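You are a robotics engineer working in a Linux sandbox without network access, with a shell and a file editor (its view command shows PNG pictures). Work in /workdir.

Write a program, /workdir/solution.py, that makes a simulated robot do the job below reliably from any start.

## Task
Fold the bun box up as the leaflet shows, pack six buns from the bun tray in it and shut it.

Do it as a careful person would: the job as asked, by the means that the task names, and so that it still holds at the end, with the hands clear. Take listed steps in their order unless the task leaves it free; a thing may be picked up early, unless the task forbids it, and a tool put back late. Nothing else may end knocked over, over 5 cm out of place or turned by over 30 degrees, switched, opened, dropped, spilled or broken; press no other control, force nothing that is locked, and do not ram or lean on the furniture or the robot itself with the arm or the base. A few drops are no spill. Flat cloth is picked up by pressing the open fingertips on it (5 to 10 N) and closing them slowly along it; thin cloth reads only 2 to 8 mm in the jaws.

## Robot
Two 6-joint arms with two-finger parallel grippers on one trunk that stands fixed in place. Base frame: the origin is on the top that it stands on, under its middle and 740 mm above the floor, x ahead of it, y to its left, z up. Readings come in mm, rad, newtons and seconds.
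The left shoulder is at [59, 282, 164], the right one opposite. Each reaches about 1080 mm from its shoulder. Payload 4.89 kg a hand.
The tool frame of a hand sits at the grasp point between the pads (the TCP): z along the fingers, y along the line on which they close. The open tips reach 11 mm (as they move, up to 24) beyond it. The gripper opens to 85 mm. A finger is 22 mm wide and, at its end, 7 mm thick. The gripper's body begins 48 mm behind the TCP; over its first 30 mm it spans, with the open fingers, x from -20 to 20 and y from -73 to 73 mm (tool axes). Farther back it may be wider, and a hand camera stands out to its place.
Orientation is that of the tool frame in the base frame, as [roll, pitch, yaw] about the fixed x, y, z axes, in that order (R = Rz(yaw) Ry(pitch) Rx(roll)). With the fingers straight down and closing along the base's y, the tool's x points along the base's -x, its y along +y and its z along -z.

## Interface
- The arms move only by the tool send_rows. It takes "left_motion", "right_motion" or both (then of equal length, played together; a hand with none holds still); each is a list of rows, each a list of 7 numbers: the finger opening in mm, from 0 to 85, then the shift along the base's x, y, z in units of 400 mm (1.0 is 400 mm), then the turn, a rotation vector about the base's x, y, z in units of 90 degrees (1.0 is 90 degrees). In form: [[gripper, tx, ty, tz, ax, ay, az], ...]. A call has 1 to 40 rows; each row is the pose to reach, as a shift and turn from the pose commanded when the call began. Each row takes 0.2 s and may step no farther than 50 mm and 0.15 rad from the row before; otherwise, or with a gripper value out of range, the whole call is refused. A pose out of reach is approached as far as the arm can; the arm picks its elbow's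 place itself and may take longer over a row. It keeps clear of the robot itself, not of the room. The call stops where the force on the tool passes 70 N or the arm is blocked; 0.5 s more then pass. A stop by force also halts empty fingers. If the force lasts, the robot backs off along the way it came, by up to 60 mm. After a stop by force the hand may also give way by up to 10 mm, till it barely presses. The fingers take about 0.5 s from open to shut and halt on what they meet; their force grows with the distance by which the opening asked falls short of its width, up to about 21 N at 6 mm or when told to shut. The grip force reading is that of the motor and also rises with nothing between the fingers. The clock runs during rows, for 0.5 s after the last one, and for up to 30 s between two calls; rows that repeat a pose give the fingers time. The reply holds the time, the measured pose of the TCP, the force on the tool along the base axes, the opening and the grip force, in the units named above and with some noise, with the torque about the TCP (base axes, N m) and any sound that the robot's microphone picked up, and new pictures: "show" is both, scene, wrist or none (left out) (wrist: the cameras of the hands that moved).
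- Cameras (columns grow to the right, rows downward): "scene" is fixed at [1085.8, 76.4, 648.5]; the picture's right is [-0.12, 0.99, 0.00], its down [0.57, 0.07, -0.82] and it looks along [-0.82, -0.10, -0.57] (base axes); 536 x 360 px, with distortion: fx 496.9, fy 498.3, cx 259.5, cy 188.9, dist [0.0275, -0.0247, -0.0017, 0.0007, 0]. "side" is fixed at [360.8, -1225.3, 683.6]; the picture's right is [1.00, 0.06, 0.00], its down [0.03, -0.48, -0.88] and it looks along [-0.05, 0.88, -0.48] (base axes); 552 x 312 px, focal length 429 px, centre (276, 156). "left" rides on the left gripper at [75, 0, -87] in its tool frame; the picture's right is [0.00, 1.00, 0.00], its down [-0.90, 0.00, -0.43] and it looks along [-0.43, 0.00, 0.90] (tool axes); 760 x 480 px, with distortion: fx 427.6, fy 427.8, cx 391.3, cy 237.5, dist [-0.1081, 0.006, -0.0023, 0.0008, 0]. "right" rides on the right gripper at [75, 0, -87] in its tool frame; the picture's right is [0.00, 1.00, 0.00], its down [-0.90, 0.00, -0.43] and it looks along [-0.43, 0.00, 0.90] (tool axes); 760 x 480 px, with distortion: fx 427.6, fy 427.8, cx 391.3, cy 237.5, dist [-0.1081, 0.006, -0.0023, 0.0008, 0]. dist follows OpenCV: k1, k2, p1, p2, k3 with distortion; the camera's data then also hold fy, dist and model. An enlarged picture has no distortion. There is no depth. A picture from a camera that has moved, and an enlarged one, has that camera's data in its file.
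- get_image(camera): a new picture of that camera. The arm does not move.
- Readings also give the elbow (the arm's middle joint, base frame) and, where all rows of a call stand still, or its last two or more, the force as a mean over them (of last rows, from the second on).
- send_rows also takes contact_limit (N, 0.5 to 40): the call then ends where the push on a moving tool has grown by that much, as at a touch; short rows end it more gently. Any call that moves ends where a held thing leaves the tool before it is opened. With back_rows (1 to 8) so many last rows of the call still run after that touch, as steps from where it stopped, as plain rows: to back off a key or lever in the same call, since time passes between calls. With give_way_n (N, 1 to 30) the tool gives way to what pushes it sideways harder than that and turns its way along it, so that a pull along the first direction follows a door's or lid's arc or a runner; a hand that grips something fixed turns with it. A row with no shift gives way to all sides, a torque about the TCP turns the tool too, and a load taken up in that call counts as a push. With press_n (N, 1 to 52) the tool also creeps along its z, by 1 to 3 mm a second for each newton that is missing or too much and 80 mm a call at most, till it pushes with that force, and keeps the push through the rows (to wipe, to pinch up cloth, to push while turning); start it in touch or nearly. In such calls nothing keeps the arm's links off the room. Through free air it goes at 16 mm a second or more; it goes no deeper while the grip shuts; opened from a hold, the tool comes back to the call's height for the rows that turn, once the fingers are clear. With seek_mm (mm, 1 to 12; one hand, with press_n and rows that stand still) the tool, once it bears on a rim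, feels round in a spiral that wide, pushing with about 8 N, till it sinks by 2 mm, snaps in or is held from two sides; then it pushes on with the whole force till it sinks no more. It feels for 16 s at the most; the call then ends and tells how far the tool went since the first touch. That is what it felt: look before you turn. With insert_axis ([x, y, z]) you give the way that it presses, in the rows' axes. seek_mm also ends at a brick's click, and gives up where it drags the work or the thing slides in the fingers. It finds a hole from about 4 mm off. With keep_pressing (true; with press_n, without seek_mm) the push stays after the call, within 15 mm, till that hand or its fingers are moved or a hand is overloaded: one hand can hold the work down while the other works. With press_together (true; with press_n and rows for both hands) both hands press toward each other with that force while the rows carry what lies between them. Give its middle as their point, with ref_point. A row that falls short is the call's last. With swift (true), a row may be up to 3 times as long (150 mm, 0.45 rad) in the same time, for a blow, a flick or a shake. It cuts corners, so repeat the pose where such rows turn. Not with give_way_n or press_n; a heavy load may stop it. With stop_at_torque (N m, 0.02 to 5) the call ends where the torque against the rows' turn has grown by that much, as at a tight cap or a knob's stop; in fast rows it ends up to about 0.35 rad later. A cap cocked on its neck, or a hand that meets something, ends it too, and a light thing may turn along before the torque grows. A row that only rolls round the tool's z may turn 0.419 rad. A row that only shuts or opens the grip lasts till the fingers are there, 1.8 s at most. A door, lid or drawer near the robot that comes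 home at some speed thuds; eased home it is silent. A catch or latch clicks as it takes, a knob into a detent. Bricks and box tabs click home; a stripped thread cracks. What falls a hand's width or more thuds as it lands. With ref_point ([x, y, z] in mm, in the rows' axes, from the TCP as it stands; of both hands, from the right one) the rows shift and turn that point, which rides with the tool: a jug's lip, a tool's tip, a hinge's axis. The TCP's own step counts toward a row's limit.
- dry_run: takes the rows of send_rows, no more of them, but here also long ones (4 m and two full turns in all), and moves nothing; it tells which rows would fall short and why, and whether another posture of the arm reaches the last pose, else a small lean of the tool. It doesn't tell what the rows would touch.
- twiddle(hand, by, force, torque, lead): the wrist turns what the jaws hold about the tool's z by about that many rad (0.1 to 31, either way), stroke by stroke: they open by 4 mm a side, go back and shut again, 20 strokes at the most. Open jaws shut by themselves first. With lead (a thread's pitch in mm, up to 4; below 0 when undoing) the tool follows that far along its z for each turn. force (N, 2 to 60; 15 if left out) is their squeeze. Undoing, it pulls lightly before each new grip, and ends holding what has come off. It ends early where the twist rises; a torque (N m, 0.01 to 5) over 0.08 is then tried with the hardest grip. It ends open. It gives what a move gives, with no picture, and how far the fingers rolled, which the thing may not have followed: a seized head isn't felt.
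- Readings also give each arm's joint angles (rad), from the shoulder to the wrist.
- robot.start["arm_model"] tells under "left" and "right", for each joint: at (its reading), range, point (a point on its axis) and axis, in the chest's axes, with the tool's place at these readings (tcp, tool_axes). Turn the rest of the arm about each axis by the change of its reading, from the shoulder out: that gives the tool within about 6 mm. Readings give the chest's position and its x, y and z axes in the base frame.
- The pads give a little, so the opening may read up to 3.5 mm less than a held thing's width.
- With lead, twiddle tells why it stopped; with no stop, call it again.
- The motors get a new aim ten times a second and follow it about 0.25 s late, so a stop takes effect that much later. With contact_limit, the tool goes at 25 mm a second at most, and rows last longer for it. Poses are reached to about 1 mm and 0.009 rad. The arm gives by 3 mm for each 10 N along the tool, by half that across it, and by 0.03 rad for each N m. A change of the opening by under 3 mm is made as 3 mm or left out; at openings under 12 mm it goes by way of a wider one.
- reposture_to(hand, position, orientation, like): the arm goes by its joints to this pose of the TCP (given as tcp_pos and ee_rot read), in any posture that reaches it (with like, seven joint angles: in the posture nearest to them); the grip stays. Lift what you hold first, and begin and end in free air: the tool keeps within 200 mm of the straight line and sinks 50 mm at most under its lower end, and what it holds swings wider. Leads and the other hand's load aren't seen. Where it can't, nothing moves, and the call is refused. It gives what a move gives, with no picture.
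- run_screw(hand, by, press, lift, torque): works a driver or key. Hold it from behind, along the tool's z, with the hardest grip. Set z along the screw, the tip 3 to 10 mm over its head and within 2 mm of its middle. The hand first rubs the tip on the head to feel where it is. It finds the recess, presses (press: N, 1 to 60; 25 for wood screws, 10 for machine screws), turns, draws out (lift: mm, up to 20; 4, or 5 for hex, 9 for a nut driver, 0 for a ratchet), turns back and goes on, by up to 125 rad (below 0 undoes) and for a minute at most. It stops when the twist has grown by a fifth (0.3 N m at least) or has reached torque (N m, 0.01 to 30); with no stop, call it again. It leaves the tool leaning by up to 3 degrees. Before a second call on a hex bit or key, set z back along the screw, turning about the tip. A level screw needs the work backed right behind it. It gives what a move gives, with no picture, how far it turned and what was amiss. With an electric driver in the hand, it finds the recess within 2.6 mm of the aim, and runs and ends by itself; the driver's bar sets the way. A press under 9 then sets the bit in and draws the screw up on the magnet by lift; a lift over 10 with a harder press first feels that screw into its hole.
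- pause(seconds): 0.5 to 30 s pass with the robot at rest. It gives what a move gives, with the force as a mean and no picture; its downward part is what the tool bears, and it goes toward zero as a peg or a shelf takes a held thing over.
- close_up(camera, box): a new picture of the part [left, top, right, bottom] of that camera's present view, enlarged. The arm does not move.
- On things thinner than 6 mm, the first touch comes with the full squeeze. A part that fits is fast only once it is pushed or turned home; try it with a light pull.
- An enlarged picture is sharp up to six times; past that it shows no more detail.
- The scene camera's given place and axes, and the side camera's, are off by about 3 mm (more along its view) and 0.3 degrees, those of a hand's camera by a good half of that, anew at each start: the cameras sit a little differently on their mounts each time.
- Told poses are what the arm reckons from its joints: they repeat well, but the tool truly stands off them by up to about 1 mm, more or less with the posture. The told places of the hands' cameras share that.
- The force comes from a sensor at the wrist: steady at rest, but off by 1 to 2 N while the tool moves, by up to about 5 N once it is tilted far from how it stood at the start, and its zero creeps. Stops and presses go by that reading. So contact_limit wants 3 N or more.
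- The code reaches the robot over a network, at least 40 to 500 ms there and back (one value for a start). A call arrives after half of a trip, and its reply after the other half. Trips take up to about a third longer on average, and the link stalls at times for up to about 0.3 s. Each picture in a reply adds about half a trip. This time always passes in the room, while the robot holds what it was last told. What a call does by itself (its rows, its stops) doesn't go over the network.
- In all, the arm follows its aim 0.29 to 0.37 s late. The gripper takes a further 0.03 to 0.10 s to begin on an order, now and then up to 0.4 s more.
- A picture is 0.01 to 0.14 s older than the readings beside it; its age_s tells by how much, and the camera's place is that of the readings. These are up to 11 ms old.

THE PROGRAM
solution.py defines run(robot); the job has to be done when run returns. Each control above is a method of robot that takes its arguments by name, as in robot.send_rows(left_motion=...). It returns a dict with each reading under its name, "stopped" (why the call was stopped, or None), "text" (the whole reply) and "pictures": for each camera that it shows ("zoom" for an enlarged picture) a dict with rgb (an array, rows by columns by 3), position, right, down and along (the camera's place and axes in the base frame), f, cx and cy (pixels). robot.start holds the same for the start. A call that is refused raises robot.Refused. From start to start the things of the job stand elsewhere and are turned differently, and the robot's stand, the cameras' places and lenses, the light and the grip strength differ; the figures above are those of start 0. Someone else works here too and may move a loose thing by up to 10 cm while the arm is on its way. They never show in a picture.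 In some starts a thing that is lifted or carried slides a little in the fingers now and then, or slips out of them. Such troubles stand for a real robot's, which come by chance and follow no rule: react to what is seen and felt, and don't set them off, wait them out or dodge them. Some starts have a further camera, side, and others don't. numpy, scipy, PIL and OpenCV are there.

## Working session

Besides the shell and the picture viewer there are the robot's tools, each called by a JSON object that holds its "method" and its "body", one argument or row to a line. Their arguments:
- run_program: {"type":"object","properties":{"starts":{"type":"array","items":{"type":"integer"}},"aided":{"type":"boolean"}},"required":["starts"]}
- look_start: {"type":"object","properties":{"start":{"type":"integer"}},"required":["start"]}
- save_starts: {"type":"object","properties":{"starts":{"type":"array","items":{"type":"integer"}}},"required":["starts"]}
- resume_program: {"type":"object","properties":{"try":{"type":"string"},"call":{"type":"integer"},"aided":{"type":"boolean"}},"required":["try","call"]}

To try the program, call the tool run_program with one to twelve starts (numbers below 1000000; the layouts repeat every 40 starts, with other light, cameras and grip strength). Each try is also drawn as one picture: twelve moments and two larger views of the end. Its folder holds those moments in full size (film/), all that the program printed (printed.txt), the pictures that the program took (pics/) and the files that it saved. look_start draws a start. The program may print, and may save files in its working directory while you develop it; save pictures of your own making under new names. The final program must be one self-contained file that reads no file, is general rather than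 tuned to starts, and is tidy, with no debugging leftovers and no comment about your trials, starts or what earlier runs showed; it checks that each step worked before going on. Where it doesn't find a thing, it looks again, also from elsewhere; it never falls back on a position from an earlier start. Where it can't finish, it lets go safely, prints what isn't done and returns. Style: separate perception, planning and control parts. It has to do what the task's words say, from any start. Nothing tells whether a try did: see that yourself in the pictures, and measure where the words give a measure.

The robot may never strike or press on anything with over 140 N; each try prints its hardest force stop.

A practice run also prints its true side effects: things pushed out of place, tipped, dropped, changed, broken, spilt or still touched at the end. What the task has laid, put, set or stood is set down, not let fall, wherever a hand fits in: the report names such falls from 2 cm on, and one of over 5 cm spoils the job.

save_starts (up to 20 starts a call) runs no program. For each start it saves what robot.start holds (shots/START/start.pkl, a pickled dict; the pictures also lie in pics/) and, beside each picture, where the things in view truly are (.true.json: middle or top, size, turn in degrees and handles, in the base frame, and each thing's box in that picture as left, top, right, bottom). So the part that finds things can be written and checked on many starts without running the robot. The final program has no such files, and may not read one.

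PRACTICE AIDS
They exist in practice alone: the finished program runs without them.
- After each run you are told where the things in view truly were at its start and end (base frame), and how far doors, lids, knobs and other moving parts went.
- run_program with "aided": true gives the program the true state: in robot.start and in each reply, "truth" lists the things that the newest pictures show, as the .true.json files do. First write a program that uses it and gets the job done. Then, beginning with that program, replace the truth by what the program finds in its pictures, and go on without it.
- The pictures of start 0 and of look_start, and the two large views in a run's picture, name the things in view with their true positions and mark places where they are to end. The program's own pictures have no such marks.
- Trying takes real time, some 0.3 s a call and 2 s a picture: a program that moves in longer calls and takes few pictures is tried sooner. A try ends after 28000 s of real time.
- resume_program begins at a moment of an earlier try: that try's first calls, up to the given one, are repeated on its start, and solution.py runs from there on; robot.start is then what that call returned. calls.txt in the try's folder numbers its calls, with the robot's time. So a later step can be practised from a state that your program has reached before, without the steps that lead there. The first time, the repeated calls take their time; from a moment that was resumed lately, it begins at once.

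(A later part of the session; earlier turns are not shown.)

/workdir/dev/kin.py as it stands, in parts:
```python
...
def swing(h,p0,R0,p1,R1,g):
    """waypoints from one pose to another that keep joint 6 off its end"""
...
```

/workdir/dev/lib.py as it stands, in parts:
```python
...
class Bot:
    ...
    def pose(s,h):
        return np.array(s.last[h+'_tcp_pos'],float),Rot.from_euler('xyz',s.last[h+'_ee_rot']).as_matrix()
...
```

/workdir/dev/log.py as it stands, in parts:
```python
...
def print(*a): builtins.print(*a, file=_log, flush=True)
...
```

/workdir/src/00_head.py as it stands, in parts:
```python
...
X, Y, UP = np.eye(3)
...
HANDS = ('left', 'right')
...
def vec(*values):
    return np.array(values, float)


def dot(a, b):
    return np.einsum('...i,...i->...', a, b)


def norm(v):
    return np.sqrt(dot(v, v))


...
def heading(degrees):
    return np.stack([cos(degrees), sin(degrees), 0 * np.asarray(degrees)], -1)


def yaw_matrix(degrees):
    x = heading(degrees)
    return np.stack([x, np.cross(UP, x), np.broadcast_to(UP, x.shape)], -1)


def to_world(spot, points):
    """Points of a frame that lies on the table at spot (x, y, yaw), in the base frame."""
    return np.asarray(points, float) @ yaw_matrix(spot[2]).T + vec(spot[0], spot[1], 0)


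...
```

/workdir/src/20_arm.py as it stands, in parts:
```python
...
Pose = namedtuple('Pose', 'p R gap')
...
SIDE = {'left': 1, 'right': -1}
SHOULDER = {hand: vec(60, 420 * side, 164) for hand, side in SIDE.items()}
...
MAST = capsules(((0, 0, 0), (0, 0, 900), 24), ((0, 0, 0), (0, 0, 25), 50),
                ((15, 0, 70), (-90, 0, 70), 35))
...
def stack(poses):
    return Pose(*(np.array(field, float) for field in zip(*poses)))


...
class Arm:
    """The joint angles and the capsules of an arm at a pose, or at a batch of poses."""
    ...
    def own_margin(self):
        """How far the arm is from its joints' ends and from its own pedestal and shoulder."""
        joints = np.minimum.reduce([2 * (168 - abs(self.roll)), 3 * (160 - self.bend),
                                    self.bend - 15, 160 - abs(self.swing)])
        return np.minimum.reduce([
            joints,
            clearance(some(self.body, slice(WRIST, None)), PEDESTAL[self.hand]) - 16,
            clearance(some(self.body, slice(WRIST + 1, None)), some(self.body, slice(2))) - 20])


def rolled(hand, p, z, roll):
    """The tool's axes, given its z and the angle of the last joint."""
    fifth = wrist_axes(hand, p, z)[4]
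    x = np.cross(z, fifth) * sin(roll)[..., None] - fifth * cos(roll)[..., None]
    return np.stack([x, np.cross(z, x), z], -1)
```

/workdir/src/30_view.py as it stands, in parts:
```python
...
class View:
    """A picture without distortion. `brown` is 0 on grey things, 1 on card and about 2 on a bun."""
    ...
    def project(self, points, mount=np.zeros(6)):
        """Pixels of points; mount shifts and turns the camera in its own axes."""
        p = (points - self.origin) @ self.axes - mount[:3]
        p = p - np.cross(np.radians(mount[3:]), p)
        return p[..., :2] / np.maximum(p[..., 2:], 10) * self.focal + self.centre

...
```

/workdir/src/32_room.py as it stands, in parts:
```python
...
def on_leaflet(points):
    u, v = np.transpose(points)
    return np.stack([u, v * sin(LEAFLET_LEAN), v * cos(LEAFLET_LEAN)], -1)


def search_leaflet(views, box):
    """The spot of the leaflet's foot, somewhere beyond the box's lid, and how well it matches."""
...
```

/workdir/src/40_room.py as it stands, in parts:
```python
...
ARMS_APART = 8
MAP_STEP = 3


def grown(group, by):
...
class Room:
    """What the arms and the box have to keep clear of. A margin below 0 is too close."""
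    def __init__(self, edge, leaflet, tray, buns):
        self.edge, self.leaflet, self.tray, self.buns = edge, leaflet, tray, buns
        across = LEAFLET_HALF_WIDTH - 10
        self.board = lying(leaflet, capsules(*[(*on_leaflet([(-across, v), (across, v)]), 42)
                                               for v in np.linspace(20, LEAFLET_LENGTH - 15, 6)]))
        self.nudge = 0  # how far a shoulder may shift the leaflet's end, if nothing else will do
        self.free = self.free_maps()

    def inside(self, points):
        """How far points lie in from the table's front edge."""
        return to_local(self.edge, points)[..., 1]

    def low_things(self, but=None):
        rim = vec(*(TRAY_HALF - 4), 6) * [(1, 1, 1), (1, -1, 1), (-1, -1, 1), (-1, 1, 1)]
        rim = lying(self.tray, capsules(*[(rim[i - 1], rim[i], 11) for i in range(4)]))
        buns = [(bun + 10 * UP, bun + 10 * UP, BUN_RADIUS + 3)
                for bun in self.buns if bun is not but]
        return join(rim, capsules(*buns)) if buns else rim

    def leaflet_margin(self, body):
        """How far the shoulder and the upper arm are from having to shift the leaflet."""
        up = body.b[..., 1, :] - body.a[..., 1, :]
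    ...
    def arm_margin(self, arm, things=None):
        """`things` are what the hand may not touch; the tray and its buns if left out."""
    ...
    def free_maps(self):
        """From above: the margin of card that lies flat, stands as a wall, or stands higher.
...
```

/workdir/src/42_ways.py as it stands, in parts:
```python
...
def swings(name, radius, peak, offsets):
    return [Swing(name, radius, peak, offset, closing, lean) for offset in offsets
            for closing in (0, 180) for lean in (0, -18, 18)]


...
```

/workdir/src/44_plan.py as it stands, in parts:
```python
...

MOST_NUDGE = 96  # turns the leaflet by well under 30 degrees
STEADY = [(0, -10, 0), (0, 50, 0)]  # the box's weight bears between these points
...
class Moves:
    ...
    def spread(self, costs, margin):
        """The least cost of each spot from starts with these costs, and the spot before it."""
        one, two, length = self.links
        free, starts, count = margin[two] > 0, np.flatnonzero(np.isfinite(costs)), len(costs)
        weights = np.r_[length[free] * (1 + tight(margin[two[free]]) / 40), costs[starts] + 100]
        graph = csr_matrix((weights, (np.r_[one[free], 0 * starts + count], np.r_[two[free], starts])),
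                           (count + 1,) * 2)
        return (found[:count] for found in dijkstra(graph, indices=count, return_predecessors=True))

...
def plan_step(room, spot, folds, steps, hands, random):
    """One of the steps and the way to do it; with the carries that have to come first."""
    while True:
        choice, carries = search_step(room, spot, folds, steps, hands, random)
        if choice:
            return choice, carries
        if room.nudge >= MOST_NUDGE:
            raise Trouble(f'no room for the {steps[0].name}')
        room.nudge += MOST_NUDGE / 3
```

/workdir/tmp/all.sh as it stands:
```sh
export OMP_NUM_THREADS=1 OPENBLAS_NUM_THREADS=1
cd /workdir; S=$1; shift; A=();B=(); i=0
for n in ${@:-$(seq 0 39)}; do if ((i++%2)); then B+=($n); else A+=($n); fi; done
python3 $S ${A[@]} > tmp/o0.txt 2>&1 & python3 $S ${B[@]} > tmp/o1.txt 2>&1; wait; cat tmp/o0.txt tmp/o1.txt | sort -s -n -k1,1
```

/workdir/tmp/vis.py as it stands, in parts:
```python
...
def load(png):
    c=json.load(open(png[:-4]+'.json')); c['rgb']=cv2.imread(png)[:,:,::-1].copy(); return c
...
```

```bash
cd /workdir; sed -i 's/return (found\[:count\] for found in dijkstra(graph, indices=count, return_predecessors=True))/return [found[:count] for found in dijkstra(graph, indices=count, return_predecessors=True)]/' src/44_plan.py; time bash tmp/all.sh tmp/p1.py
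```

```text
Still running in the background as job /tmp/bash_jobs.1000/f09d114df572 (pid 6505).
```

```bash
cd /workdir; cat tmp/o0.txt tmp/o1.txt | sort -s -n -k1,1
```

```text
0 [ 188 -233   13] rw-r >r(138,-183,3) lw-r rbe-l >r(213,-133,18) rfe-r >r(263,-133,23) lbe-r >r(338,-183,73) lfe-r >r(288,-183,83) fr-r fl-r rwi-lt >r(313,-183,38) lwi-r >r(338,-208,43) ba-l >r(313,-158,43) bu-r >r(288,-158,43) li-r N96 38s
1 [  35 -210   32] >d(-315,-335,32) rw-r >r(-290,-210,102) lw-r >r(-265,-260,107) rbe-l >r(-265,-235,77) rfe-r >r(-340,-210,97) lfe-r >r(-215,-185,107) lbe-r >r(-240,-235,112) fr-r rwi-l fl-rt >r(-165,-135,127) lwi-r ba-r bu-r >r(-165,-185,112) li-r N64 57s
2 [ 398 -159   87] lw-r rw-l lfe-l rfe-l rbe-l >l(448,-159,97) lbe-r fr-l rwi-l fl-l lwi-rt >l(423,-134,87) ba-r bu-l li-l N0 16s
3 [  81 -184   24] >d(56,-134,24) lw-r >r(-219,-109,-66) rw-r rfe-r >r(-269,-109,-61) rbe-r lfe-r >r(-219,-84,119) lbe-r >r(231,-159,59) fr-r lwi-r >r(281,-159,89) fl-r >r(-69,-209,59) rwi-lt >r(-194,-84,124) ba-r bu-r >r(-219,-109,104) li-r N32 117s
4 [113 -94  51] lw-rt rw-lt >r(188,-119,46) rfe-r >r(238,-169,81) rbe-r >r(288,-169,91) lfe-r >r(313,-194,156) lbe-r >r(288,-219,151) fr-l >r(313,-169,91) fl-r >l(363,-169,106) rwi-r >l(288,-219,36) lwi-r >r(363,-144,76) ba-r >r(313,-144,71) bu-r >l(288,-144,51) li-r N0 30s
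5 [ 143 -253   41] >d(43,-103,41) lw-r >r(-257,-153,-64) rw-r rfe-r lfe-r >r(-332,-153,-74) rbe-r >r(-332,-228,-59) lbe-l >r(-257,-128,-74) fr-r >r(-307,-153,-54) rwi-r >r(-407,-178,-79) fl-r lwi-lt >r(-507,-128,-109) ba-r bu-r >r(-507,-103,-114) li-l N32 44s
6 [335 -95  91] lw-r rw-l lfe-l rfe-l rbe-l >l(385,-70,101) lbe-r fr-l fl-r rwi-l lwi-rt ba-r bu-l >l(360,-95,81) li-r N0 9s
7 [225 -55  27] >d(250,-55,27) lw-r >r(350,-155,167) rw-r rfe-r lbe-r >r(225,-5,-173) rbe-r >r(250,-30,-123) lfe-r >r(300,-55,-113) fr-r >r(250,-30,-123) rwi-r >r(225,-5,-123) fl-r >r(150,-205,-48) lwi-r >r(250,-30,-128) ba-r bu-r >r(250,-30,-118) li-r N64 40s
8 [ 376 -179  110] lw-r rw-l lfe-r rfe-l rbe-l lbe-l fr-l rwi-l lwi-rt >l(376,-179,85) fl-r >l(376,-154,75) ba-r bu-l li-r N0 16s
9 [  84 -156   51] rw-l >l(59,-106,36) lw-r rfe-l >l(159,-106,41) rbe-l >l(159,-131,81) lfe-l >r(-16,-181,36) lbe-r >r(109,-131,51) fr-l >l(109,-206,76) fl-r lwi-rt >l(109,-131,121) rwi-r >l(9,-181,86) ba-r >r(-191,-156,101) bu-r >r(-266,-131,-134) li-r N32 110s
10 [ 143 -176   38] rw-l >r(68,-151,23) lw-r rfe-l >r(68,-176,23) lbe-r >r(143,-151,43) rbe-l >r(293,-201,93) lfe-r fr-r fl-rt rwi-lt >r(243,-276,23) lwi-r ba-l >r(243,-251,23) bu-l >r(218,-226,33) li-r N0 23s
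11 [  60 -200   25] rw-l >r(35,-175,25) lw-r lbe-r rfe-l >r(185,-200,70) rbe-r >r(310,-250,85) lfe-r >r(260,-225,65) fr-r rwi-lt >r(260,-250,70) fl-r >r(235,-300,35) lwi-rt >r(-15,-200,75) ba-r >r(-190,-225,75) bu-r >r(-265,-225,-65) li-r N32 32s
12 [ 109 -226   38] >d(9,-301,38) rw-l >l(-16,-301,33) lw-rt >l(-41,-251,23) lbe-r >l(-91,-201,-27) lfe-r >r(-191,-176,-87) rfe-r >r(-191,-201,-157) rbe-r >r(-91,-226,-117) fr-r >r(-66,-201,-102) fl-r >r(-16,-201,-57) rwi-r >r(9,-226,-62) lwi-r >r(184,-201,-82) ba-r >r(284,-151,-77) bu-r li-r N32 44s
13 [  89 -204   61] >d(114,-204,61) rw-l >l(189,-154,26) lw-rt rfe-r >l(189,-179,41) rbe-l >l(314,-204,91) lfe-r >l(189,-154,-154) lbe-l >l(214,-179,-154) fr-l >l(139,-129,-139) lwi-l >l(114,-104,-124) fl-r >l(114,-129,-109) rwi-rt ba-l >l(164,-179,-99) bu-l li-r N0 26s
14 [ 153 -260   53] rw-lt >r(103,-185,8) lw-r rbe-l >r(103,-185,18) rfe-l lbe-r >r(303,-235,88) lfe-r fr-r fl-rt rwi-lt >r(278,-235,33) lwi-r >l(278,-260,28) ba-l >r(253,-235,28) bu-l >r(228,-210,33) li-r N0 17s
15 [  67 -194   72] >d(242,-269,72) rw-l >l(67,-169,17) lw-r rfe-l >l(42,-194,17) lbe-r >l(92,-219,7) rbe-l >l(-108,-194,-33) lfe-r >r(-108,-194,-53) fr-r fl-l >r(-58,-219,-83) lwi-l >r(-58,-219,-63) rwi-rt >r(142,-194,-93) ba-l bu-l li-r N0 28s
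16 [  18 -211   33] >d(43,-161,33) lw-rt >rt(-307,-161,-62) rw-r rbe-r rfe-r >r(-232,-161,-52) lfe-r >r(-332,-211,-157) lbe-r fr-l >r(-457,-61,-132) fl-r rwi-r lwi-lt >r(-432,-86,-152) ba-r bu-r >l(-432,-111,-157) li-l N64 130s
17 [ 204 -125   73] rw-l >l(304,-125,93) lw-r lfe-l rfe-l rbe-l >l(354,-50,103) lbe-r >l(329,-50,103) fr-l rwi-l lwi-rt >l(329,-50,108) fl-r ba-r bu-l >l(304,-75,78) li-l N0 18s
18 [ 207 -122  128] lw-r rw-l lfe-l rfe-l >l(257,-147,108) rbe-r >l(332,-97,123) lbe-l fr-l rwi-r lwi-rt fl-rt >l(357,-47,108) ba-r bu-l >l(357,-72,113) li-l N0 22s
19 [ 110 -208   22] >d(85,-158,22) lw-r >r(335,-133,-83) rw-r rbe-r lfe-r >l(335,-158,-83) lbe-l >l(385,-133,-73) rfe-r fr-r >r(260,-208,-68) fl-l >r(160,-158,-98) lwi-l >r(135,-158,-88) rwi-r >r(210,-158,-78) ba-l >r(285,-158,-68) bu-r li-r N0 23s
20 [ 110 -238   41] >d(10,-288,41) rw-l >l(-40,-313,36) lw-rt >l(10,-238,1) lbe-r >rt(-190,-288,106) rbe-r >r(-140,-238,-139) rfe-r >r(-115,-263,-109) lfe-r fr-r >r(-140,-188,-94) fl-l lwi-lt >r(-90,-263,-59) rwi-lt >r(160,-213,-99) ba-l bu-l li-r N0 28s
21 [ 267 -155   34] rw-l lw-rt rfe-l rbe-l >l(317,-130,44) lbe-l >l(367,-130,64) lfe-r fr-l rwi-l lwi-l fl-rt ba-l bu-l >l(317,-105,64) li-r N0 11s
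22 [311 159 121] lw-r rw-lt lfe-l lbe-r rfe-r rbe-r fr-l lwi-r rwi-lt >l(361,159,126) fl-r ba-r bu-l li-l N0 16s
23 [ 248 -155   15] >d(248,-180,15) lw-rt rw-r rfe-r >r(198,-205,-10) lbe-r rbe-r >r(198,20,25) lfe-r fr-r >l(323,-105,55) lwi-r rwi-lt >l(398,-130,55) fl-r ba-r >l(373,-130,50) bu-r >l(323,-130,50) li-r N0 17s
24 [  85 -190   17] rw-l lw-r lbe-r rfe-l >l(110,-190,12) rbe-l >l(-90,-190,-48) lfe-r fr-r fl-l >r(-15,-215,-73) lwi-l rwi-rt >r(35,-190,-68) ba-l >l(160,-215,-68) bu-l >l(160,-165,-83) li-r N96 21s
25 [ 183 -227  -63] lw-l >r(158,-177,-38) rw-r rbe-l lbe-r >l(133,-177,12) rfe-l >l(208,-2,7) lfe-r fr-r rwi-r lwi-lt fl-lt >l(208,-77,-8) ba-l bu-l li-r N0 22s
27 [159 -59  34] rw-l >l(234,-59,39) lw-r rfe-l rbe-l >l(284,-59,49) lbe-r lfe-r fr-l rwi-lt >l(334,-109,54) lwi-r >l(334,-109,99) fl-r >l(384,-59,99) ba-r >l(309,-59,94) bu-r >l(234,-84,14) li-r N0 14s
29 [ 272 -176  124] lw-r rw-l lfe-l rfe-l >l(322,-151,124) rbe-l lbe-l fr-l rwi-rt lwi-rt >l(372,-76,104) fl-r ba-r bu-l >l(397,-76,109) li-l N0 20s
```

```bash
cd /workdir; cat tmp/o0.txt tmp/o1.txt | sort -s -n -k1,1 | awk '$1==26||$1==28||$1>=30'; grep -c FAIL tmp/o0.txt tmp/o1.txt
sed -n 1,60p src/44_plan.py >/dev/null; cat runs/040_start*/log.txt | cut -c1-260 | tail -50
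```

```text
26 [ 160 -134   54] >d(135,-159,54) rw-l >l(160,-134,39) lw-rt rfe-l >l(185,-184,49) rbe-l >l(310,-234,94) lfe-r >l(60,-209,9) lbe-r >l(185,-134,44) fr-r >l(185,-209,39) rwi-l lwi-r >l(235,-259,74) fl-r >l(10,-209,79) ba-r >r(-215,-234,99) bu-r FAIL no room for the lid N96 189s
28 [  91 -153   22] lw-r rw-l rfe-l >r(66,-203,12) lbe-r >l(66,-228,-3) rbe-l >l(-84,-178,-33) lfe-r >r(-109,-203,-48) fr-r fl-l >r(-9,-203,-48) rwi-r >r(-9,-228,-68) lwi-l >r(191,-203,-88) ba-r bu-l >r(216,-178,-88) li-r N0 21s
30 [ 181 -159   53] rw-l >l(181,-134,33) lw-rt rfe-r rbe-l >l(306,-134,53) lbe-l lfe-l fr-r lwi-r rwi-lt >l(331,-184,38) fl-r >l(356,-159,73) ba-r >l(331,-134,73) bu-r >l(306,-109,73) li-r N0 18s
31 [ 178 -215   44] rw-l >r(53,-140,24) lw-r >r(128,-115,34) rfe-r >r(53,-165,29) lbe-r >r(228,-190,79) rbe-r >l(303,-190,89) lfe-r fr-l fl-r rwi-lt >l(253,-265,44) lwi-rt >l(353,-190,69) ba-r >l(328,-165,74) bu-l >l(253,-190,49) li-r N0 23s
32 [ 133 -208   82] rw-l >r(58,-133,27) lw-r rfe-l >l(108,-133,27) rbe-l >r(58,-183,22) lbe-r >r(258,-183,97) lfe-l fr-l fl-r >r(8,-208,77) lwi-r rwi-lt ba-r >r(-192,-183,77) bu-r >r(-192,-208,97) li-r N0 24s
33 [ 131 -138   26] rw-l lw-rt rfe-l rbe-l >r(56,-188,21) lbe-r >l(-94,-188,-34) lfe-r >r(-94,-188,-54) fr-r fl-l rwi-r >r(-19,-213,-69) lwi-l >r(131,-188,-94) ba-l >r(156,-188,-94) bu-l li-r N0 15s
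34 [ 126 -254   45] >d(76,-129,45) lw-rt >rt(-124,-179,-20) rw-rt lfe-r >r(-249,-179,-55) rfe-r >l(-349,-204,-75) rbe-r >r(-399,-279,-75) lbe-l >r(-274,-179,-100) fr-l >r(-349,-179,-85) fl-r rwi-rt >r(-424,-154,-100) lwi-lt >r(-474,-179,-110) ba-r bu-r >r(-474,-129,-110) li-l N0 46s
35 [ 206 -168  119] rw-l lw-r lfe-l rfe-l >l(256,-143,109) rbe-r >l(331,-118,124) lbe-l fr-l rwi-r lwi-rt >l(331,-118,99) fl-r >l(381,-118,89) ba-r bu-l >l(306,-143,69) li-r N0 17s
36 [ 262 -109   92] rw-l lw-r lfe-l rfe-l rbe-r >l(312,-109,72) lbe-l fr-l rwi-l lwi-rt >l(362,-159,77) fl-r ba-r >l(337,-134,77) bu-l >l(287,-109,67) li-r N0 17s
37 [ 13 164 -93] >d(288,489,-93) lw-l rw-rt lbe-l >l(363,539,-103) lfe-l >l(388,414,-73) rfe-r >l(413,439,-43) rbe-l fr-r >l(313,414,-43) fl-l >l(288,389,-48) lwi-l >l(313,389,-53) rwi-l ba-l >l(388,464,-68) bu-l >l(338,489,-158) li-l N0 23s
38 [ 157 -137   68] >d(332,-112,68) lw-r >r(332,-162,148) rw-r lfe-r lbe-r >r(307,-162,113) rbe-r >r(357,-162,68) rfe-r >r(382,-112,83) fr-r fl-r lwi-rt >r(232,-237,-7) rwi-r >r(382,-137,58) ba-r >r(357,-137,53) bu-r >r(307,-137,43) li-r N64 26s
39 [ 207 -158   45] rw-l >r(57,-158,20) lw-r rfe-l >r(32,-183,25) lbe-r >r(157,-133,30) rbe-l >l(282,-133,75) lfe-l fr-l rwi-lt >l(307,-133,95) fl-r >r(32,-208,75) lwi-r ba-r >r(-168,-208,50) bu-r >r(-243,-283,40) li-r N0 28s
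tmp/o0.txt:1
tmp/o1.txt:0
   T scene ([381.0, -89.0, 2.0], 86.0, 0) {'lid flap': 53.3, 'lid': 45.5, 'wall top': 84.6, 'inner wall': 94.6, 'front wall': 89.5, 'left lid wing': 92.9, 'right lid wing': 92.4, 'left side': 90.1}
[589|21] down r p[462.  -94.1 104.9] err [ 0.4  0.5 -0. ] 0.1deg F[-1.1, 0.5, 0.6] O[0.1, 0.2, 0.8] gap 85.1/0.1  
   T  ([397.0, -90.0, 2.0], 86.0, 0) {'lid flap': 53.3, 'lid': 66.5, 'left lid wing': 92.9, 'right lid wing': 92.4}
   T scene ([397.0, -90.0, 2.0], 86.0, 0) {'lid flap': 53.3, 'wall top': 84.6, 'inner wall': 94.6, 'front wall': 89.5, 'lid': 66.5, 'left lid wing': 92.9, 'left side': 90.1, 'right side': 90.2}
[595|29] back l p[278.1 -82.3  64.9] err [-0.2 -0.6 -0.2] 0.5deg F[1.9, 0.1, -0.4] O[-0.8, 0.7, 0.6] gap 0.0/27.0  
[597|31]  l p[295.9 -83.5  64.7] err [-0.3 -0.5 -0.4] 0.2deg F[1.8, 0.0, -0.3] O[-0.8, 0.2, 0.4] gap 0.0/27.0  
[598|33] stop l p[304.9 -83.7  65.4] err [-0.3 -0.1  0.3] 0.2deg F[1.7, 0.4, -0.2] O[-0.5, 0.2, 0.5] gap 0.0/27.6  
   T  ([397.0, -90.0, 2.0], 86.0, 0) {'lid flap': 53.3, 'lid': 66.5, 'left lid wing': 92.9}
[600|36] B -105 88 85 r p[459.8 -93.6  98.1] err [ 0.5  0.8 -0.4] 0.1deg F[0.0, 0.5, 1.0] O[1.9, 0.3, -0.1] gap 85.1/0.1  
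   T  ([397.0, -90.0, 2.0], 86.0, 0) {'lid flap': 53.3, 'lid': 70.0, 'left lid wing': 92.9}
[603|40] B -88 82 85 r p[442.7 -92.8  92.2] err [ 0.3  0.4 -0.3] 0.1deg F[0.4, -0.3, 0.7] O[1.6, 0.3, 0.0] gap 85.1/0.1  
   T  ([396.0, -90.0, 2.0], 86.0, 0) {'lid flap': 53.2, 'lid': 69.8, 'left lid wing': 92.9}
[606|44] B -78 79 85 r p[433.  -91.8  89.2] err [ 0.6  0.7 -0.3] 0.1deg F[1.2, -0.5, 0.9] O[0.1, 0.6, -0.1] gap 85.1/0.2  
   T  ([396.0, -90.0, 2.0], 86.0, 0) {'lid flap': 63.5, 'lid': 70.2, 'left lid wing': 92.9}
[608|48] B -68 77 85 r p[423.5 -91.2  88. ] err [1.1 0.6 0.5] 0.1deg F[3.0, -0.1, 1.2] O[-1.1, 0.3, -0.3] gap 85.1/0.2  
   T  ([396.0, -90.0, 2.0], 86.0, 0) {'lid flap': 81.7, 'lid': 69.2, 'left lid wing': 92.9}
[610|52] B -57 74 85 r p[411.9 -90.4  83.8] err [ 0.4  0.6 -0.7] 0.2deg F[3.5, 0.7, 1.0] O[-2.1, 0.4, -0.3] gap 85.1/0.1  
   T  ([396.0, -90.0, 2.0], 86.0, 0) {'lid': 69.6, 'lid flap': 104.6, 'left lid wing': 92.9}
[612|55] B -58 71 85 r p[412.6 -90.7  82.1] err [0.1 0.4 0.6] 0.3deg F[3.2, -0.5, 4.2] O[-1.4, 0.6, -0.2] gap 85.7/0.5  
   T  ([396.0, -90.0, 2.0], 86.0, 0) {'lid': 70.1, 'lid flap': 104.7, 'left lid wing': 92.9}
[613|58] B -61 68 85 r p[415.2 -90.8  79.5] err [-0.3  0.5  1. ] 0.7deg F[0.2, 0.6, 5.2] O[1.7, 0.3, -0.2] gap 85.7/0.9  
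   T  ([396.0, -90.0, 2.0], 86.0, 0) {'lid': 71.3, 'lid flap': 103.7, 'left lid wing': 92.9}
[615|61] B -64 65 85 r p[417.9 -90.8  76.1] err [-0.5  0.7  0.6] 1.0deg F[-2.7, -0.1, 5.4] O[1.7, 0.3, -0.3] gap 85.7/0.1  
   T  ([398.0, -90.0, 2.0], 86.0, 0) {'lid': 75.1, 'lid flap': 102.8, 'left lid wing': 92.9}
[617|64] B -68 63 85 r p[421.5 -90.9  74.4] err [-0.9  0.9  0.9] 1.1deg F[-3.5, 0.2, 6.1] O[1.8, 0.4, 0.1] gap 85.7/0.6  
   T  ([401.0, -90.0, 2.0], 86.0, 0) {'lid': 77.1, 'lid flap': 102.2, 'left lid wing': 92.9}
[619|67] B -80 62 85 r p[433.3 -91.9  73.3] err [-1.1  0.7  0.8] 1.1deg F[-3.1, 0.1, 6.3] O[1.8, 0.2, 0.0] gap 85.7/0.7  
   T  ([412.0, -91.0, 2.0], 86.0, 0) {'lid': 78.2, 'lid flap': 100.2, 'left lid wing': 92.9}
[621|72] B -100 60 85 r p[454.4 -93.9  69.9] err [ 0.   0.1 -0.6] 0.1deg F[-0.7, -0.2, 0.0] O[1.6, 0.3, -0.2] gap 85.1/0.1  
   T  ([428.0, -92.0, 2.0], 86.0, 0) {'lid': 87.7, 'lid flap': 90.8, 'left lid wing': 92.9, 'back wall': 87.3}
[623|75] B -115 56 85 r p[470.  -94.6  65.9] err [ 0.7  0.5 -0.6] 0.1deg F[0.2, 0.3, 0.2] O[1.9, 0.0, -0.1] gap 85.1/0.3  
   T  ([434.0, -92.0, 2.0], 86.0, 0) {'lid flap': 88.0, 'lid': 91.6, 'back wall': 87.5, 'left lid wing': 92.8}
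[625|78] B -115 52 85 r p[470.1 -94.6  62.4] err [ 0.8  0.5 -0.1] 0.1deg F[0.8, 0.1, 1.7] O[1.9, 0.3, 0.0] gap 85.1/0.3  
   T  ([434.0, -92.0, 2.0], 86.0, 0) {'lid flap': 85.2, 'lid': 94.5, 'back wall': 87.7, 'left lid wing': 92.4}
   T  ([433.0, -92.0, 2.0], 86.0, 0) {'lid': 94.6, 'left lid wing': 92.4, 'back wall': 87.7}
[639|94]  r p[469.6 -94.8  73.5] err [ 0.3  0.3 -1. ] 0.1deg F[-0.2, 0.3, -0.9] O[1.7, 0.3, -0.1] gap 85.1/0.0  
   T  ([433.0, -92.0, 2.0], 86.0, 0) {'lid': 94.6, 'back wall': 87.7, 'left lid wing': 92.4}
[641|96]  l p[290.6 -83.2  65.4] err [ 0.3 -0.7  0.3] 0.2deg F[2.2, 0.0, -0.1] O[-0.4, 0.2, -0.9] gap 0.0/27.6  
   T  ([433.0, -92.0, 2.0], 86.0, 0) {'lid': 94.6, 'back wall': 87.7}
[643|99] lift r p[469.6 -94.7 229.3] err [ 0.3  0.4 -0.7] 0.1deg F[0.3, 0.3, -0.6] O[2.5, 0.1, -0.3] gap 85.1/0.0  
   T  ([433.0, -92.0, 2.0], 86.0, 0) {'back wall': 87.7, 'lid': 94.6, 'lid flap': 85.1}
   T  ([433.0, -92.0, 2.0], 86.0, 0) {'back wall': 87.7, 'lid': 94.6, 'lid flap': 85.1}
   T right ([433.0, -92.0, 2.0], 86.0, 0) {'back wall': 87.7, 'left back ear': 89.5, 'lid': 94.6, 'left lid wing': 92.4, 'right lid wing': 92.0, 'left side': 90.0, 'right side': 90.1, 'wall top': 84.6, 'inner wall': 94.6, 'lid flap': 85.1, 'front wall': 89.5}
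```

```bash
cd /workdir; cat >> src/20_arm.py <<'E'


def stance_of(hand, pose):
    """A pose as numbers between which the arm moves well.

    They are the TCP's bearing and distance from the shoulder, its height, two tilts and the roll.
    """
    out = pose.p - SHOULDER[hand]
    bearing = np.degrees(np.arctan2(out[1], out[0]))
    tilts = (pose.R[:, 2] @ yaw_matrix(bearing))[:2]
    return vec(bearing, norm(out[:2]), pose.p[2], *tilts, Arm(hand, pose).roll)


def posed(hand, stances, gap):
    bearing, out, height, ahead, aside, roll = np.moveaxis(stances, -1, 0)
    p = SHOULDER[hand] * (1, 1, 0) + out[..., None] * heading(bearing) + height[..., None] * UP
    z = np.stack([ahead, aside, -np.sqrt(1 - ahead ** 2 - aside ** 2)], -1)
    z = dot(yaw_matrix(bearing), z[..., None, :])
    return Pose(p, rolled(hand, p, z, roll), gap + 0 * roll)
E
python3 - <<'E'
s=open('src/40_room.py').read()
s=s.replace("""        self.nudge = 0  # how far a shoulder may shift the leaflet's end, if nothing else will do
        self.free = self.free_maps()
""","""        self.free = self.free_maps()
        self.allow_nudge(0)

    def allow_nudge(self, by):
        \"\"\"Lets a shoulder shift the leaflet's end that far, and finds how far the arms swing then.\"\"\"
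        self.nudge, self.swings = by, dict.fromkeys(HANDS, (-180, 180))
        for hand in HANDS:
            stances = np.array([[[(SIDE[hand] * -20 + way * bearing, out, height, 0, 0, 0)
                                  for bearing in range(0, 160, 2)]
                                 for out, height in itertools.product(PASSING_OUT, PASSING_HEIGHTS)]
                                for way in (-1, 1)], float)
            arm = Arm(hand, posed(hand, stances, 0))
            passed = arm.swing[np.minimum.accumulate(self.arm_margin(arm), -1) > 0]
            self.swings[hand] = passed.min(initial=0), passed.max(initial=0)
""")
s=s.replace("MAP_STEP = 3\n","MAP_STEP = 3\nPASSING_OUT, PASSING_HEIGHTS = (280, 310, 340, 420, 520, 620), (150, 210, 280, 350)\n")
s=s.replace("""        return np.minimum.reduce([
            arm.own_margin() - 6,""","""        low, high = self.swings[arm.hand]
        return np.minimum.reduce([
            8 * np.minimum(arm.swing - low, high - arm.swing) + 10,
            arm.own_margin() - 6,""")
open('src/40_room.py','w').write(s)
s=open('src/44_plan.py').read()
s=s.replace("room.nudge += MOST_NUDGE / 3","room.allow_nudge(room.nudge + MOST_NUDGE / 3)")
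open('src/44_plan.py','w').write(s)
E
cat > tmp/p6.py <<'E'
from P import *
W=pickle.load(open('/workdir/tmp/worlds.pkl','rb'))
for i,w in W.items():
    room=Room(w['edge'],w['leaflet'],w['tray'],list(to_world(w['tray'],TRAY_PLACES)));o=[]
    for n in(0,32,64,96):
        room.allow_nudge(n);o.append('%d..%d'%room.swings['left'])
    print(i,o,'%d..%d'%room.swings['right'])
E
python3 tmp/p6.py
```

```text
0 ['-3..102', '-19..102', '-35..102', '-87..102'] -153..152
1 ['-11..116', '-27..116', '-41..116', '-87..116'] -153..152
2 ['-152..153', '-152..153', '-152..153', '-152..153'] -153..152
3 ['-57..116', '-73..116', '-87..116', '-87..116'] -153..152
4 ['-59..104', '-87..104', '-87..104', '-87..104'] -153..152
5 ['-40..116', '-55..116', '-87..116', '-87..116'] -153..152
6 ['-152..153', '-152..153', '-152..153', '-152..153'] -153..152
7 ['-5..102', '-21..102', '-35..102', '-87..102'] -153..152
8 ['-152..153', '-152..153', '-152..153', '-152..153'] -153..152
9 ['-87..104', '-87..104', '-87..104', '-87..104'] -153..152
10 ['-87..104', '-87..104', '-87..104', '-87..104'] -153..152
11 ['-43..87', '-87..87', '-87..87', '-87..87'] -153..152
12 ['-37..104', '-55..104', '-87..104', '-87..104'] -153..152
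13 ['-87..104', '-87..104', '-87..104', '-87..104'] -153..152
14 ['-87..102', '-87..102', '-87..102', '-87..102'] -153..152
15 ['-87..108', '-87..108', '-87..108', '-87..108'] -153..152
16 ['-47..116', '-61..116', '-87..116', '-87..116'] -153..152
17 ['-152..153', '-152..153', '-152..153', '-152..153'] -153..152
18 ['-152..153', '-152..153', '-152..153', '-152..153'] -153..152
19 ['-55..102', '-87..102', '-87..102', '-87..102'] -153..152
20 ['-87..104', '-87..104', '-87..104', '-87..104'] -153..152
21 ['-87..104', '-87..104', '-87..104', '-87..104'] -153..152
22 ['-152..153', '-152..153', '-152..153', '-152..153'] -153..152
23 ['-51..104', '-71..104', '-87..104', '-87..104'] -153..152
24 ['-5..102', '-21..102', '-35..102', '-87..102'] -153..152
25 ['-100..16', '-100..16', '-100..16', '-100..16'] -153..152
26 ['-87..104', '-87..104', '-87..104', '-87..104'] -153..152
27 ['-87..118', '-87..118', '-87..118', '-87..118'] -153..152
28 ['-87..104', '-87..104', '-87..104', '-87..104'] -153..152
29 ['-152..153', '-152..153', '-152..153', '-152..153'] -153..152
30 ['-87..104', '-87..104', '-87..104', '-87..104'] -153..152
31 ['-67..87', '-87..87', '-87..87', '-87..87'] -153..152
32 ['-73..116', '-87..116', '-87..116', '-87..116'] -153..152
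33 ['-87..116', '-87..116', '-87..116', '-87..116'] -153..152
34 ['-63..116', '-87..116', '-87..116', '-87..116'] -153..152
35 ['-152..153', '-152..153', '-152..153', '-152..153'] -153..152
36 ['-152..153', '-152..153', '-152..153', '-152..153'] -153..152
37 ['-152..153', '-152..153', '-152..153', '-152..153'] -153..152
38 ['-11..104', '-27..104', '-41..104', '-87..104'] -153..152
39 ['-87..116', '-87..116', '-87..116', '-87..116'] -153..152
```

```bash
cd /workdir; cat > tmp/p6.py <<'E'
from P import *
W=pickle.load(open('/workdir/tmp/worlds.pkl','rb'))
print(np.arange(0,-90,-8))
for i in(0,1,7,24,38,5,11,12,16,3,19,23,4,31,34):
    w=W[i]
    room=Room(w['edge'],w['leaflet'],w['tray'],list(to_world(w['tray'],TRAY_PLACES)));o=[]
    A=Arm('left',posed('left',np.array([(b-13,600,150,0,0,0) for b in range(0,-90,-8)],float),0))
    print(i,(-room.leaflet_margin(A.body)).round().astype(int), w['leaflet'])
E
python3 tmp/p6.py
```

```text
[  0  -8 -16 -24 -32 -40 -48 -56 -64 -72 -80 -88]
0 [-7  8 23 40 57 75 90 88 82 74 66 56] [-86.9  92.8  45.5]
1 [-23  -8   8  24  41  59  76  86  81  73  65  55] [-105.3  105.5   44.5]
7 [-14   4  21  38  54  71  82  84  82  77  70  62] [-139.   103.3   34.5]
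24 [-14   4  21  37  53  71  82  81  78  71  63  55] [-120.    95.9   39.5]
38 [-24  -7   8  24  41  58  76  84  80  73  65  56] [-123.3  107.6   40.5]
5 [-90 -73 -55 -38 -19  -1  17  33  44  39  30  19] [-197.1  138.6   39.5]
11 [-98 -81 -63 -45 -27  -9   8  23  31  27  15   2] [-175.6  122.7   48.5]
12 [-87 -69 -51 -33 -14   3  20  31  32  24  13   5] [-177.7  112.4   45.5]
16 [-72 -67 -62 -51 -34 -16   2  20  37  54  60  47] [-177.2  169.    42. ]
3 [-97 -92 -87 -74 -57 -39 -21  -4  13  30  39  33] [-189.3  173.3   46.5]
19 [-111 -105  -88  -71  -53  -35  -17   -1   13   20   16    4] [-173.1  139.    54.5]
23 [-95 -91 -79 -61 -43 -26  -9   7  21  32  29  14] [-114.8  139.6   66. ]
4 [-116 -109  -92  -74  -56  -39  -21   -5    7   12    7   -6] [-151.2  130.    62. ]
31 [-111 -106 -101  -93  -75  -57  -40  -22   -6    9   21   23] [-178.8  178.9   54. ]
34 [-122 -117 -102  -84  -66  -48  -31  -14    0    8    8   -1] [-185.1  146.    55. ]
```

```bash
cd /workdir; sed -i 's/MOST_NUDGE = 96/MOST_NUDGE = 72/' src/44_plan.py; time timeout 575 bash tmp/all.sh tmp/p1.py 0 1 7 24 38 5 3 16 34 12
```

```text
0 [ 188 -233   13] FAIL no room for the left wall N72 6s
1 [  35 -210   32] FAIL no room for the left wall N72 8s
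3 [  81 -184   24] >d(56,-134,24) lw-r >r(56,-84,-141) rw-r >r(181,-159,-121) lfe-r >r(231,-134,-126) lbe-l >r(256,-209,114) rfe-l >r(256,-184,89) rbe-r fr-l fl-r >r(181,-134,24) rwi-l >r(6,-209,-71) lwi-r >r(206,-184,-91) ba-l >r(256,-134,-106) bu-r >r(231,-134,-106) li-r N0 36s
5 [ 143 -253   41] rw-l >r(68,-153,21) lw-r rfe-l >r(43,-178,26) lbe-r >r(218,-178,81) rbe-r >r(293,-178,86) lfe-r >l(218,-153,71) fr-r lwi-rt >r(218,-178,91) fl-r >r(143,-153,116) rwi-r >r(-7,-203,76) ba-r >r(-157,-178,46) bu-r >r(-282,-228,-64) li-r N72 99s
7 [225 -55  27] >d(250,-55,27) lw-r >r(250,45,-168) rw-r lbe-r rbe-r >r(275,-30,-163) rfe-r >r(375,-105,-103) lfe-r >r(425,-80,-98) fr-r >r(250,-30,-123) rwi-r >r(225,245,172) fl-r lwi-r ba-r bu-r >r(350,-80,-93) li-r N48 50s
12 [ 109 -226   38] >d(134,-151,38) lw-rt >rt(259,-176,-72) rw-r rbe-r lfe-r >r(334,-126,-87) lbe-l >r(384,-101,-77) rfe-r fr-r >r(259,-176,-72) fl-l >r(209,-126,-97) lwi-l >r(159,-126,-92) rwi-r >r(284,-151,-67) ba-l bu-r li-r N24 20s
16 [  18 -211   33] >d(43,-161,33) lw-rt >rt(-82,-111,108) >rt(168,-261,158) rw-rt rfe-r >rt(268,-211,103) lfe-r >l(268,-186,98) rbe-r >r(43,-161,33) lbe-r >r(118,-136,53) fr-r >r(243,-211,83) fl-r >l(268,-211,78) rwi-lt >r(-57,-211,-87) lwi-l >r(168,-211,-102) ba-l bu-l li-r N72 70s
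24 [  85 -190   17] FAIL no room for the left wall N72 7s
34 [ 126 -254   45] >d(76,-129,45) lw-rt >rt(51,-104,-150) rw-r >r(51,-154,-145) rfe-r >r(151,-204,-125) lfe-r >r(201,-204,-125) lbe-l >rt(76,-154,125) rbe-r >rt(176,-204,-120) fr-r >r(101,-104,-145) lwi-l >r(26,-204,-95) fl-r >r(-24,-229,-50) rwi-r >r(176,-204,-105) ba-l bu-l li-r N24 42s
38 [ 157 -137   68] >d(332,-112,68) lw-r >r(357,-162,163) rw-r rfe-r lbe-r >r(332,-112,-107) rbe-r lfe-r fr-r >r(207,-37,-117) rwi-r fl-r >r(157,-187,-57) lwi-r >r(332,-62,-117) ba-r bu-r li-r N48 29s
real	3m23.799s
user	5m15.669s
sys	0m43.478s
```

```bash
cd /workdir; cat > tmp/l3.py <<'E'
from P import *
from scipy.optimize import minimize
W=pickle.load(open('tmp/worlds.pkl','rb'))
def pic(f):
    j=json.load(open(f[:-4]+'.json')); j['rgb']=cv2.imread(f)[:,:,::-1]; return j
ims=[]
for fs in (('000_scene','000_side'),('020_scene','021_side')):
    P_=[pic(f'runs/044_start0/pics/{f}.png') for f in fs]
    V=[View(p,MAST,4) for p in P_]
    s,q=search_leaflet(V,W[0]['box']);print(s,q,to_world(s,[(0,80,0)]))
    for p,v in zip(P_,V):
        im=cv2.resize(p['rgb'][:,:,::-1],None,fx=3,fy=3,interpolation=cv2.INTER_CUBIC)
        px=v.project(to_world(s,on_leaflet([(-215,0),(215,0),(215,310),(-215,310)])))*3+1
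        cv2.polylines(im,[np.int32(px)],True,(0,255,0),1)
        c=np.int32(px.mean(0));im=cv2.copyMakeBorder(im,300,300,300,300,0);ims.append(im[c[1]+50:c[1]+550,c[0]:c[0]+600])
cv2.imwrite('tmp/a.png',np.vstack([np.hstack(ims[:2]),np.hstack(ims[2:])]))
E
python3 tmp/l3.py
```

```text
[-86.4  92.3  45.5] 9.339601777964745 [[-143.4  148.3    0. ]]
[-128.9  189.7   74.5] 8.585160398842586 [[-205.9  211.1    0. ]]
```

View /workdir/tmp/a.png

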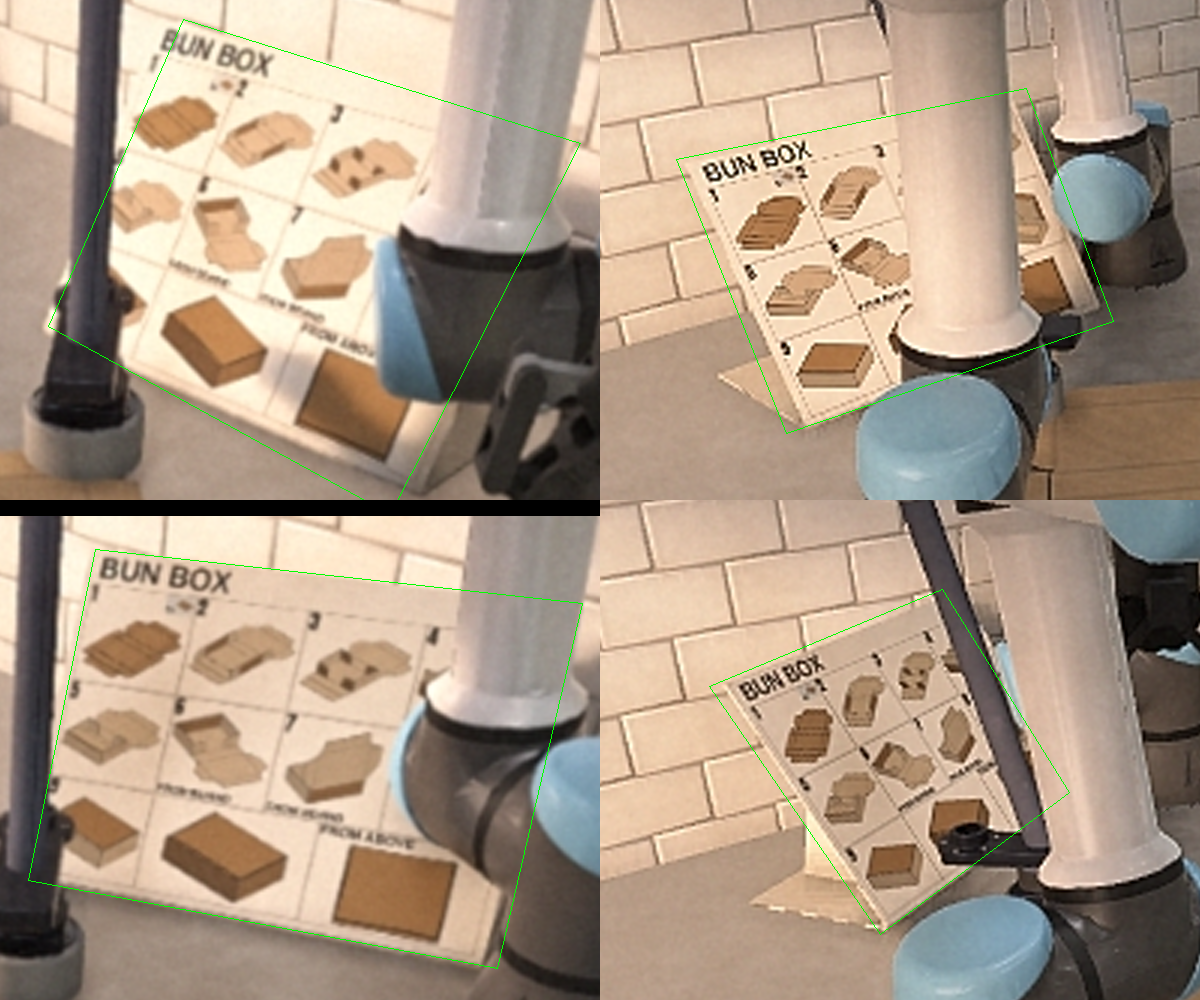

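```bash
cd /workdir
cat runs/*/log.txt | grep -oE "gap [0-9./]+ .{8,}" | sed -E 's/^gap [0-9./]+ //; s/-?[0-9.]+/N/g' | sort | uniq -c | sort -rn | cut -c1-330 | head -30; python3 - <<'E'
import pickle
D=pickle.load(open('runs/043_start40/survey.pkl','rb'))
print(D[1].keys());print(D[1]['text'])
E
```

```text
     27 stopped in row N (right hand): the force on the tool changed by as much as was asked; the  
     18  stops so far: N, the hardest at N N
     18  hardest press of base, trunk or arm so far: N N
     10 stopped in row N (left hand): the force on the tool changed by as much as was asked; the c 
      7  left hand out of reach, approached as far as the arm can: row N (row N: joint N at its end (N is at the shoulder); short by N mm and N rad)
      5  right hand out of reach, approached as far as the arm can: row N (row N: the arm would meet the robot's body; short by N mm and N rad)
      4 stopped in row N (right hand): the held thing left the tool; the commanded pose is now the 
      3 stopped in row N (right hand): the force on the tool passed its limit at N N (the reading 
      3 stopped in row N (left hand): the held thing left the tool; the commanded pose is now the  
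      3 stopped in row N (left hand): the force on the tool passed its limit at N N (the reading 
      3  left hand out of reach, approached as far as the arm can: row N (row N: the arm would meet the robot's body; short by N mm and N rad)
      2 stopped in row N (right hand): the force on the tool passed its limit at N N (the readin 
      2 stopped in row N (right hand): the force on the tool changed by as much as was asked; the commanded pose now lies on the row's line, as far along as the tool got stopped in row N (right hand): the force on the tool changed by as much as was asked; the commanded pose now lies on the row's line, as far along as the tool go
      2 stopped in row N (left hand): the held thing left the tool; the commanded pose is now the 
      2 stopped in row N (left hand): the force on the tool passed its limit at N N (the readings 
      2  left hand out of reach, approached as far as the arm can: row N (row N: the arm would meet the other arm; short by N mm and N rad)
      1 stopped in row N (left hand): the held thing left the tool; the commanded pose is now the  hardest press of base, trunk or arm so far: N N
      1 stopped in row N (left hand): the force on the tool passed its limit at N N (the readings stops so far: N, the hardest at N N
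      1 stopped in row N (left hand): the force on the tool changed by as much as was asked; the commanded pose now lies on the row's line, as far along as the tool got stopped in row N (left hand): the force on the tool changed by as much as was asked; the commanded pose now lies on the row's line, as far along as the tool got
      1  the right upper arm leant on something, up to N N | hardest press of base, trunk or arm so far: N N
      1  right hand out of reach, approached as far as the arm can: row N (row N: the arm would meet the other arm; short by N mm and N rad)
      1  heard: click, click
dict_keys(['stopped', 'text', 'clock', 'left_tcp_pos', 'left_ee_rot', 'left_force', 'left_ft_torque', 'left_finger_gap', 'left_finger_force', 'left_joint angles', 'left_elbow', 'right_tcp_pos', 'right_ee_rot', 'right_force', 'right_ft_torque', 'right_finger_gap', 'right_finger_force', 'right_joint angles', 'right_elbow', "left joints allow a turn about the tool's z of", "right joints allow a turn about the tool's z of", 'chest position', 'chest axes', 'pictures'])
clock: 3.1
left_tcp_pos: [612.4, 267.8, 292.0]
left_ee_rot: [-3.142, -0.455, -2.854]
left_force: [-1.1, 0.2, -0.4]
left_ft_torque: [-0.01, -0.12, 0.04]
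left_finger_gap: 85.3
left_finger_force: 0.0
left_joint angles: [-0.019, 0.41, 0.0, 1.164, 1.134, 1.452, 0.243]
left_elbow: [230.0, 416.0, 553.9]
right_tcp_pos: [525.5, -263.8, 290.4]
right_ee_rot: [-3.141, -0.451, 2.812]
right_force: [0.5, -0.5, -0.8]
right_ft_torque: [0.08, 0.11, -0.04]
right_finger_gap: 85.3
right_finger_force: 0.0
right_joint angles: [-0.021, 0.192, 0.0, 1.459, 1.218, 1.438, 0.279]
right_elbow: [141.1, -415.1, 581.0]
left joints allow a turn about the tool's z of: [3.316, -2.793]
right joints allow a turn about the tool's z of: [2.793, -3.316]
chest position: [-0.1, 0.1, 164.1]
chest axes: [[1.0, 0.0001, 0.0], [-0.0001, 1.0, 0.0], [0.0, 0.0, 1.0]]
```

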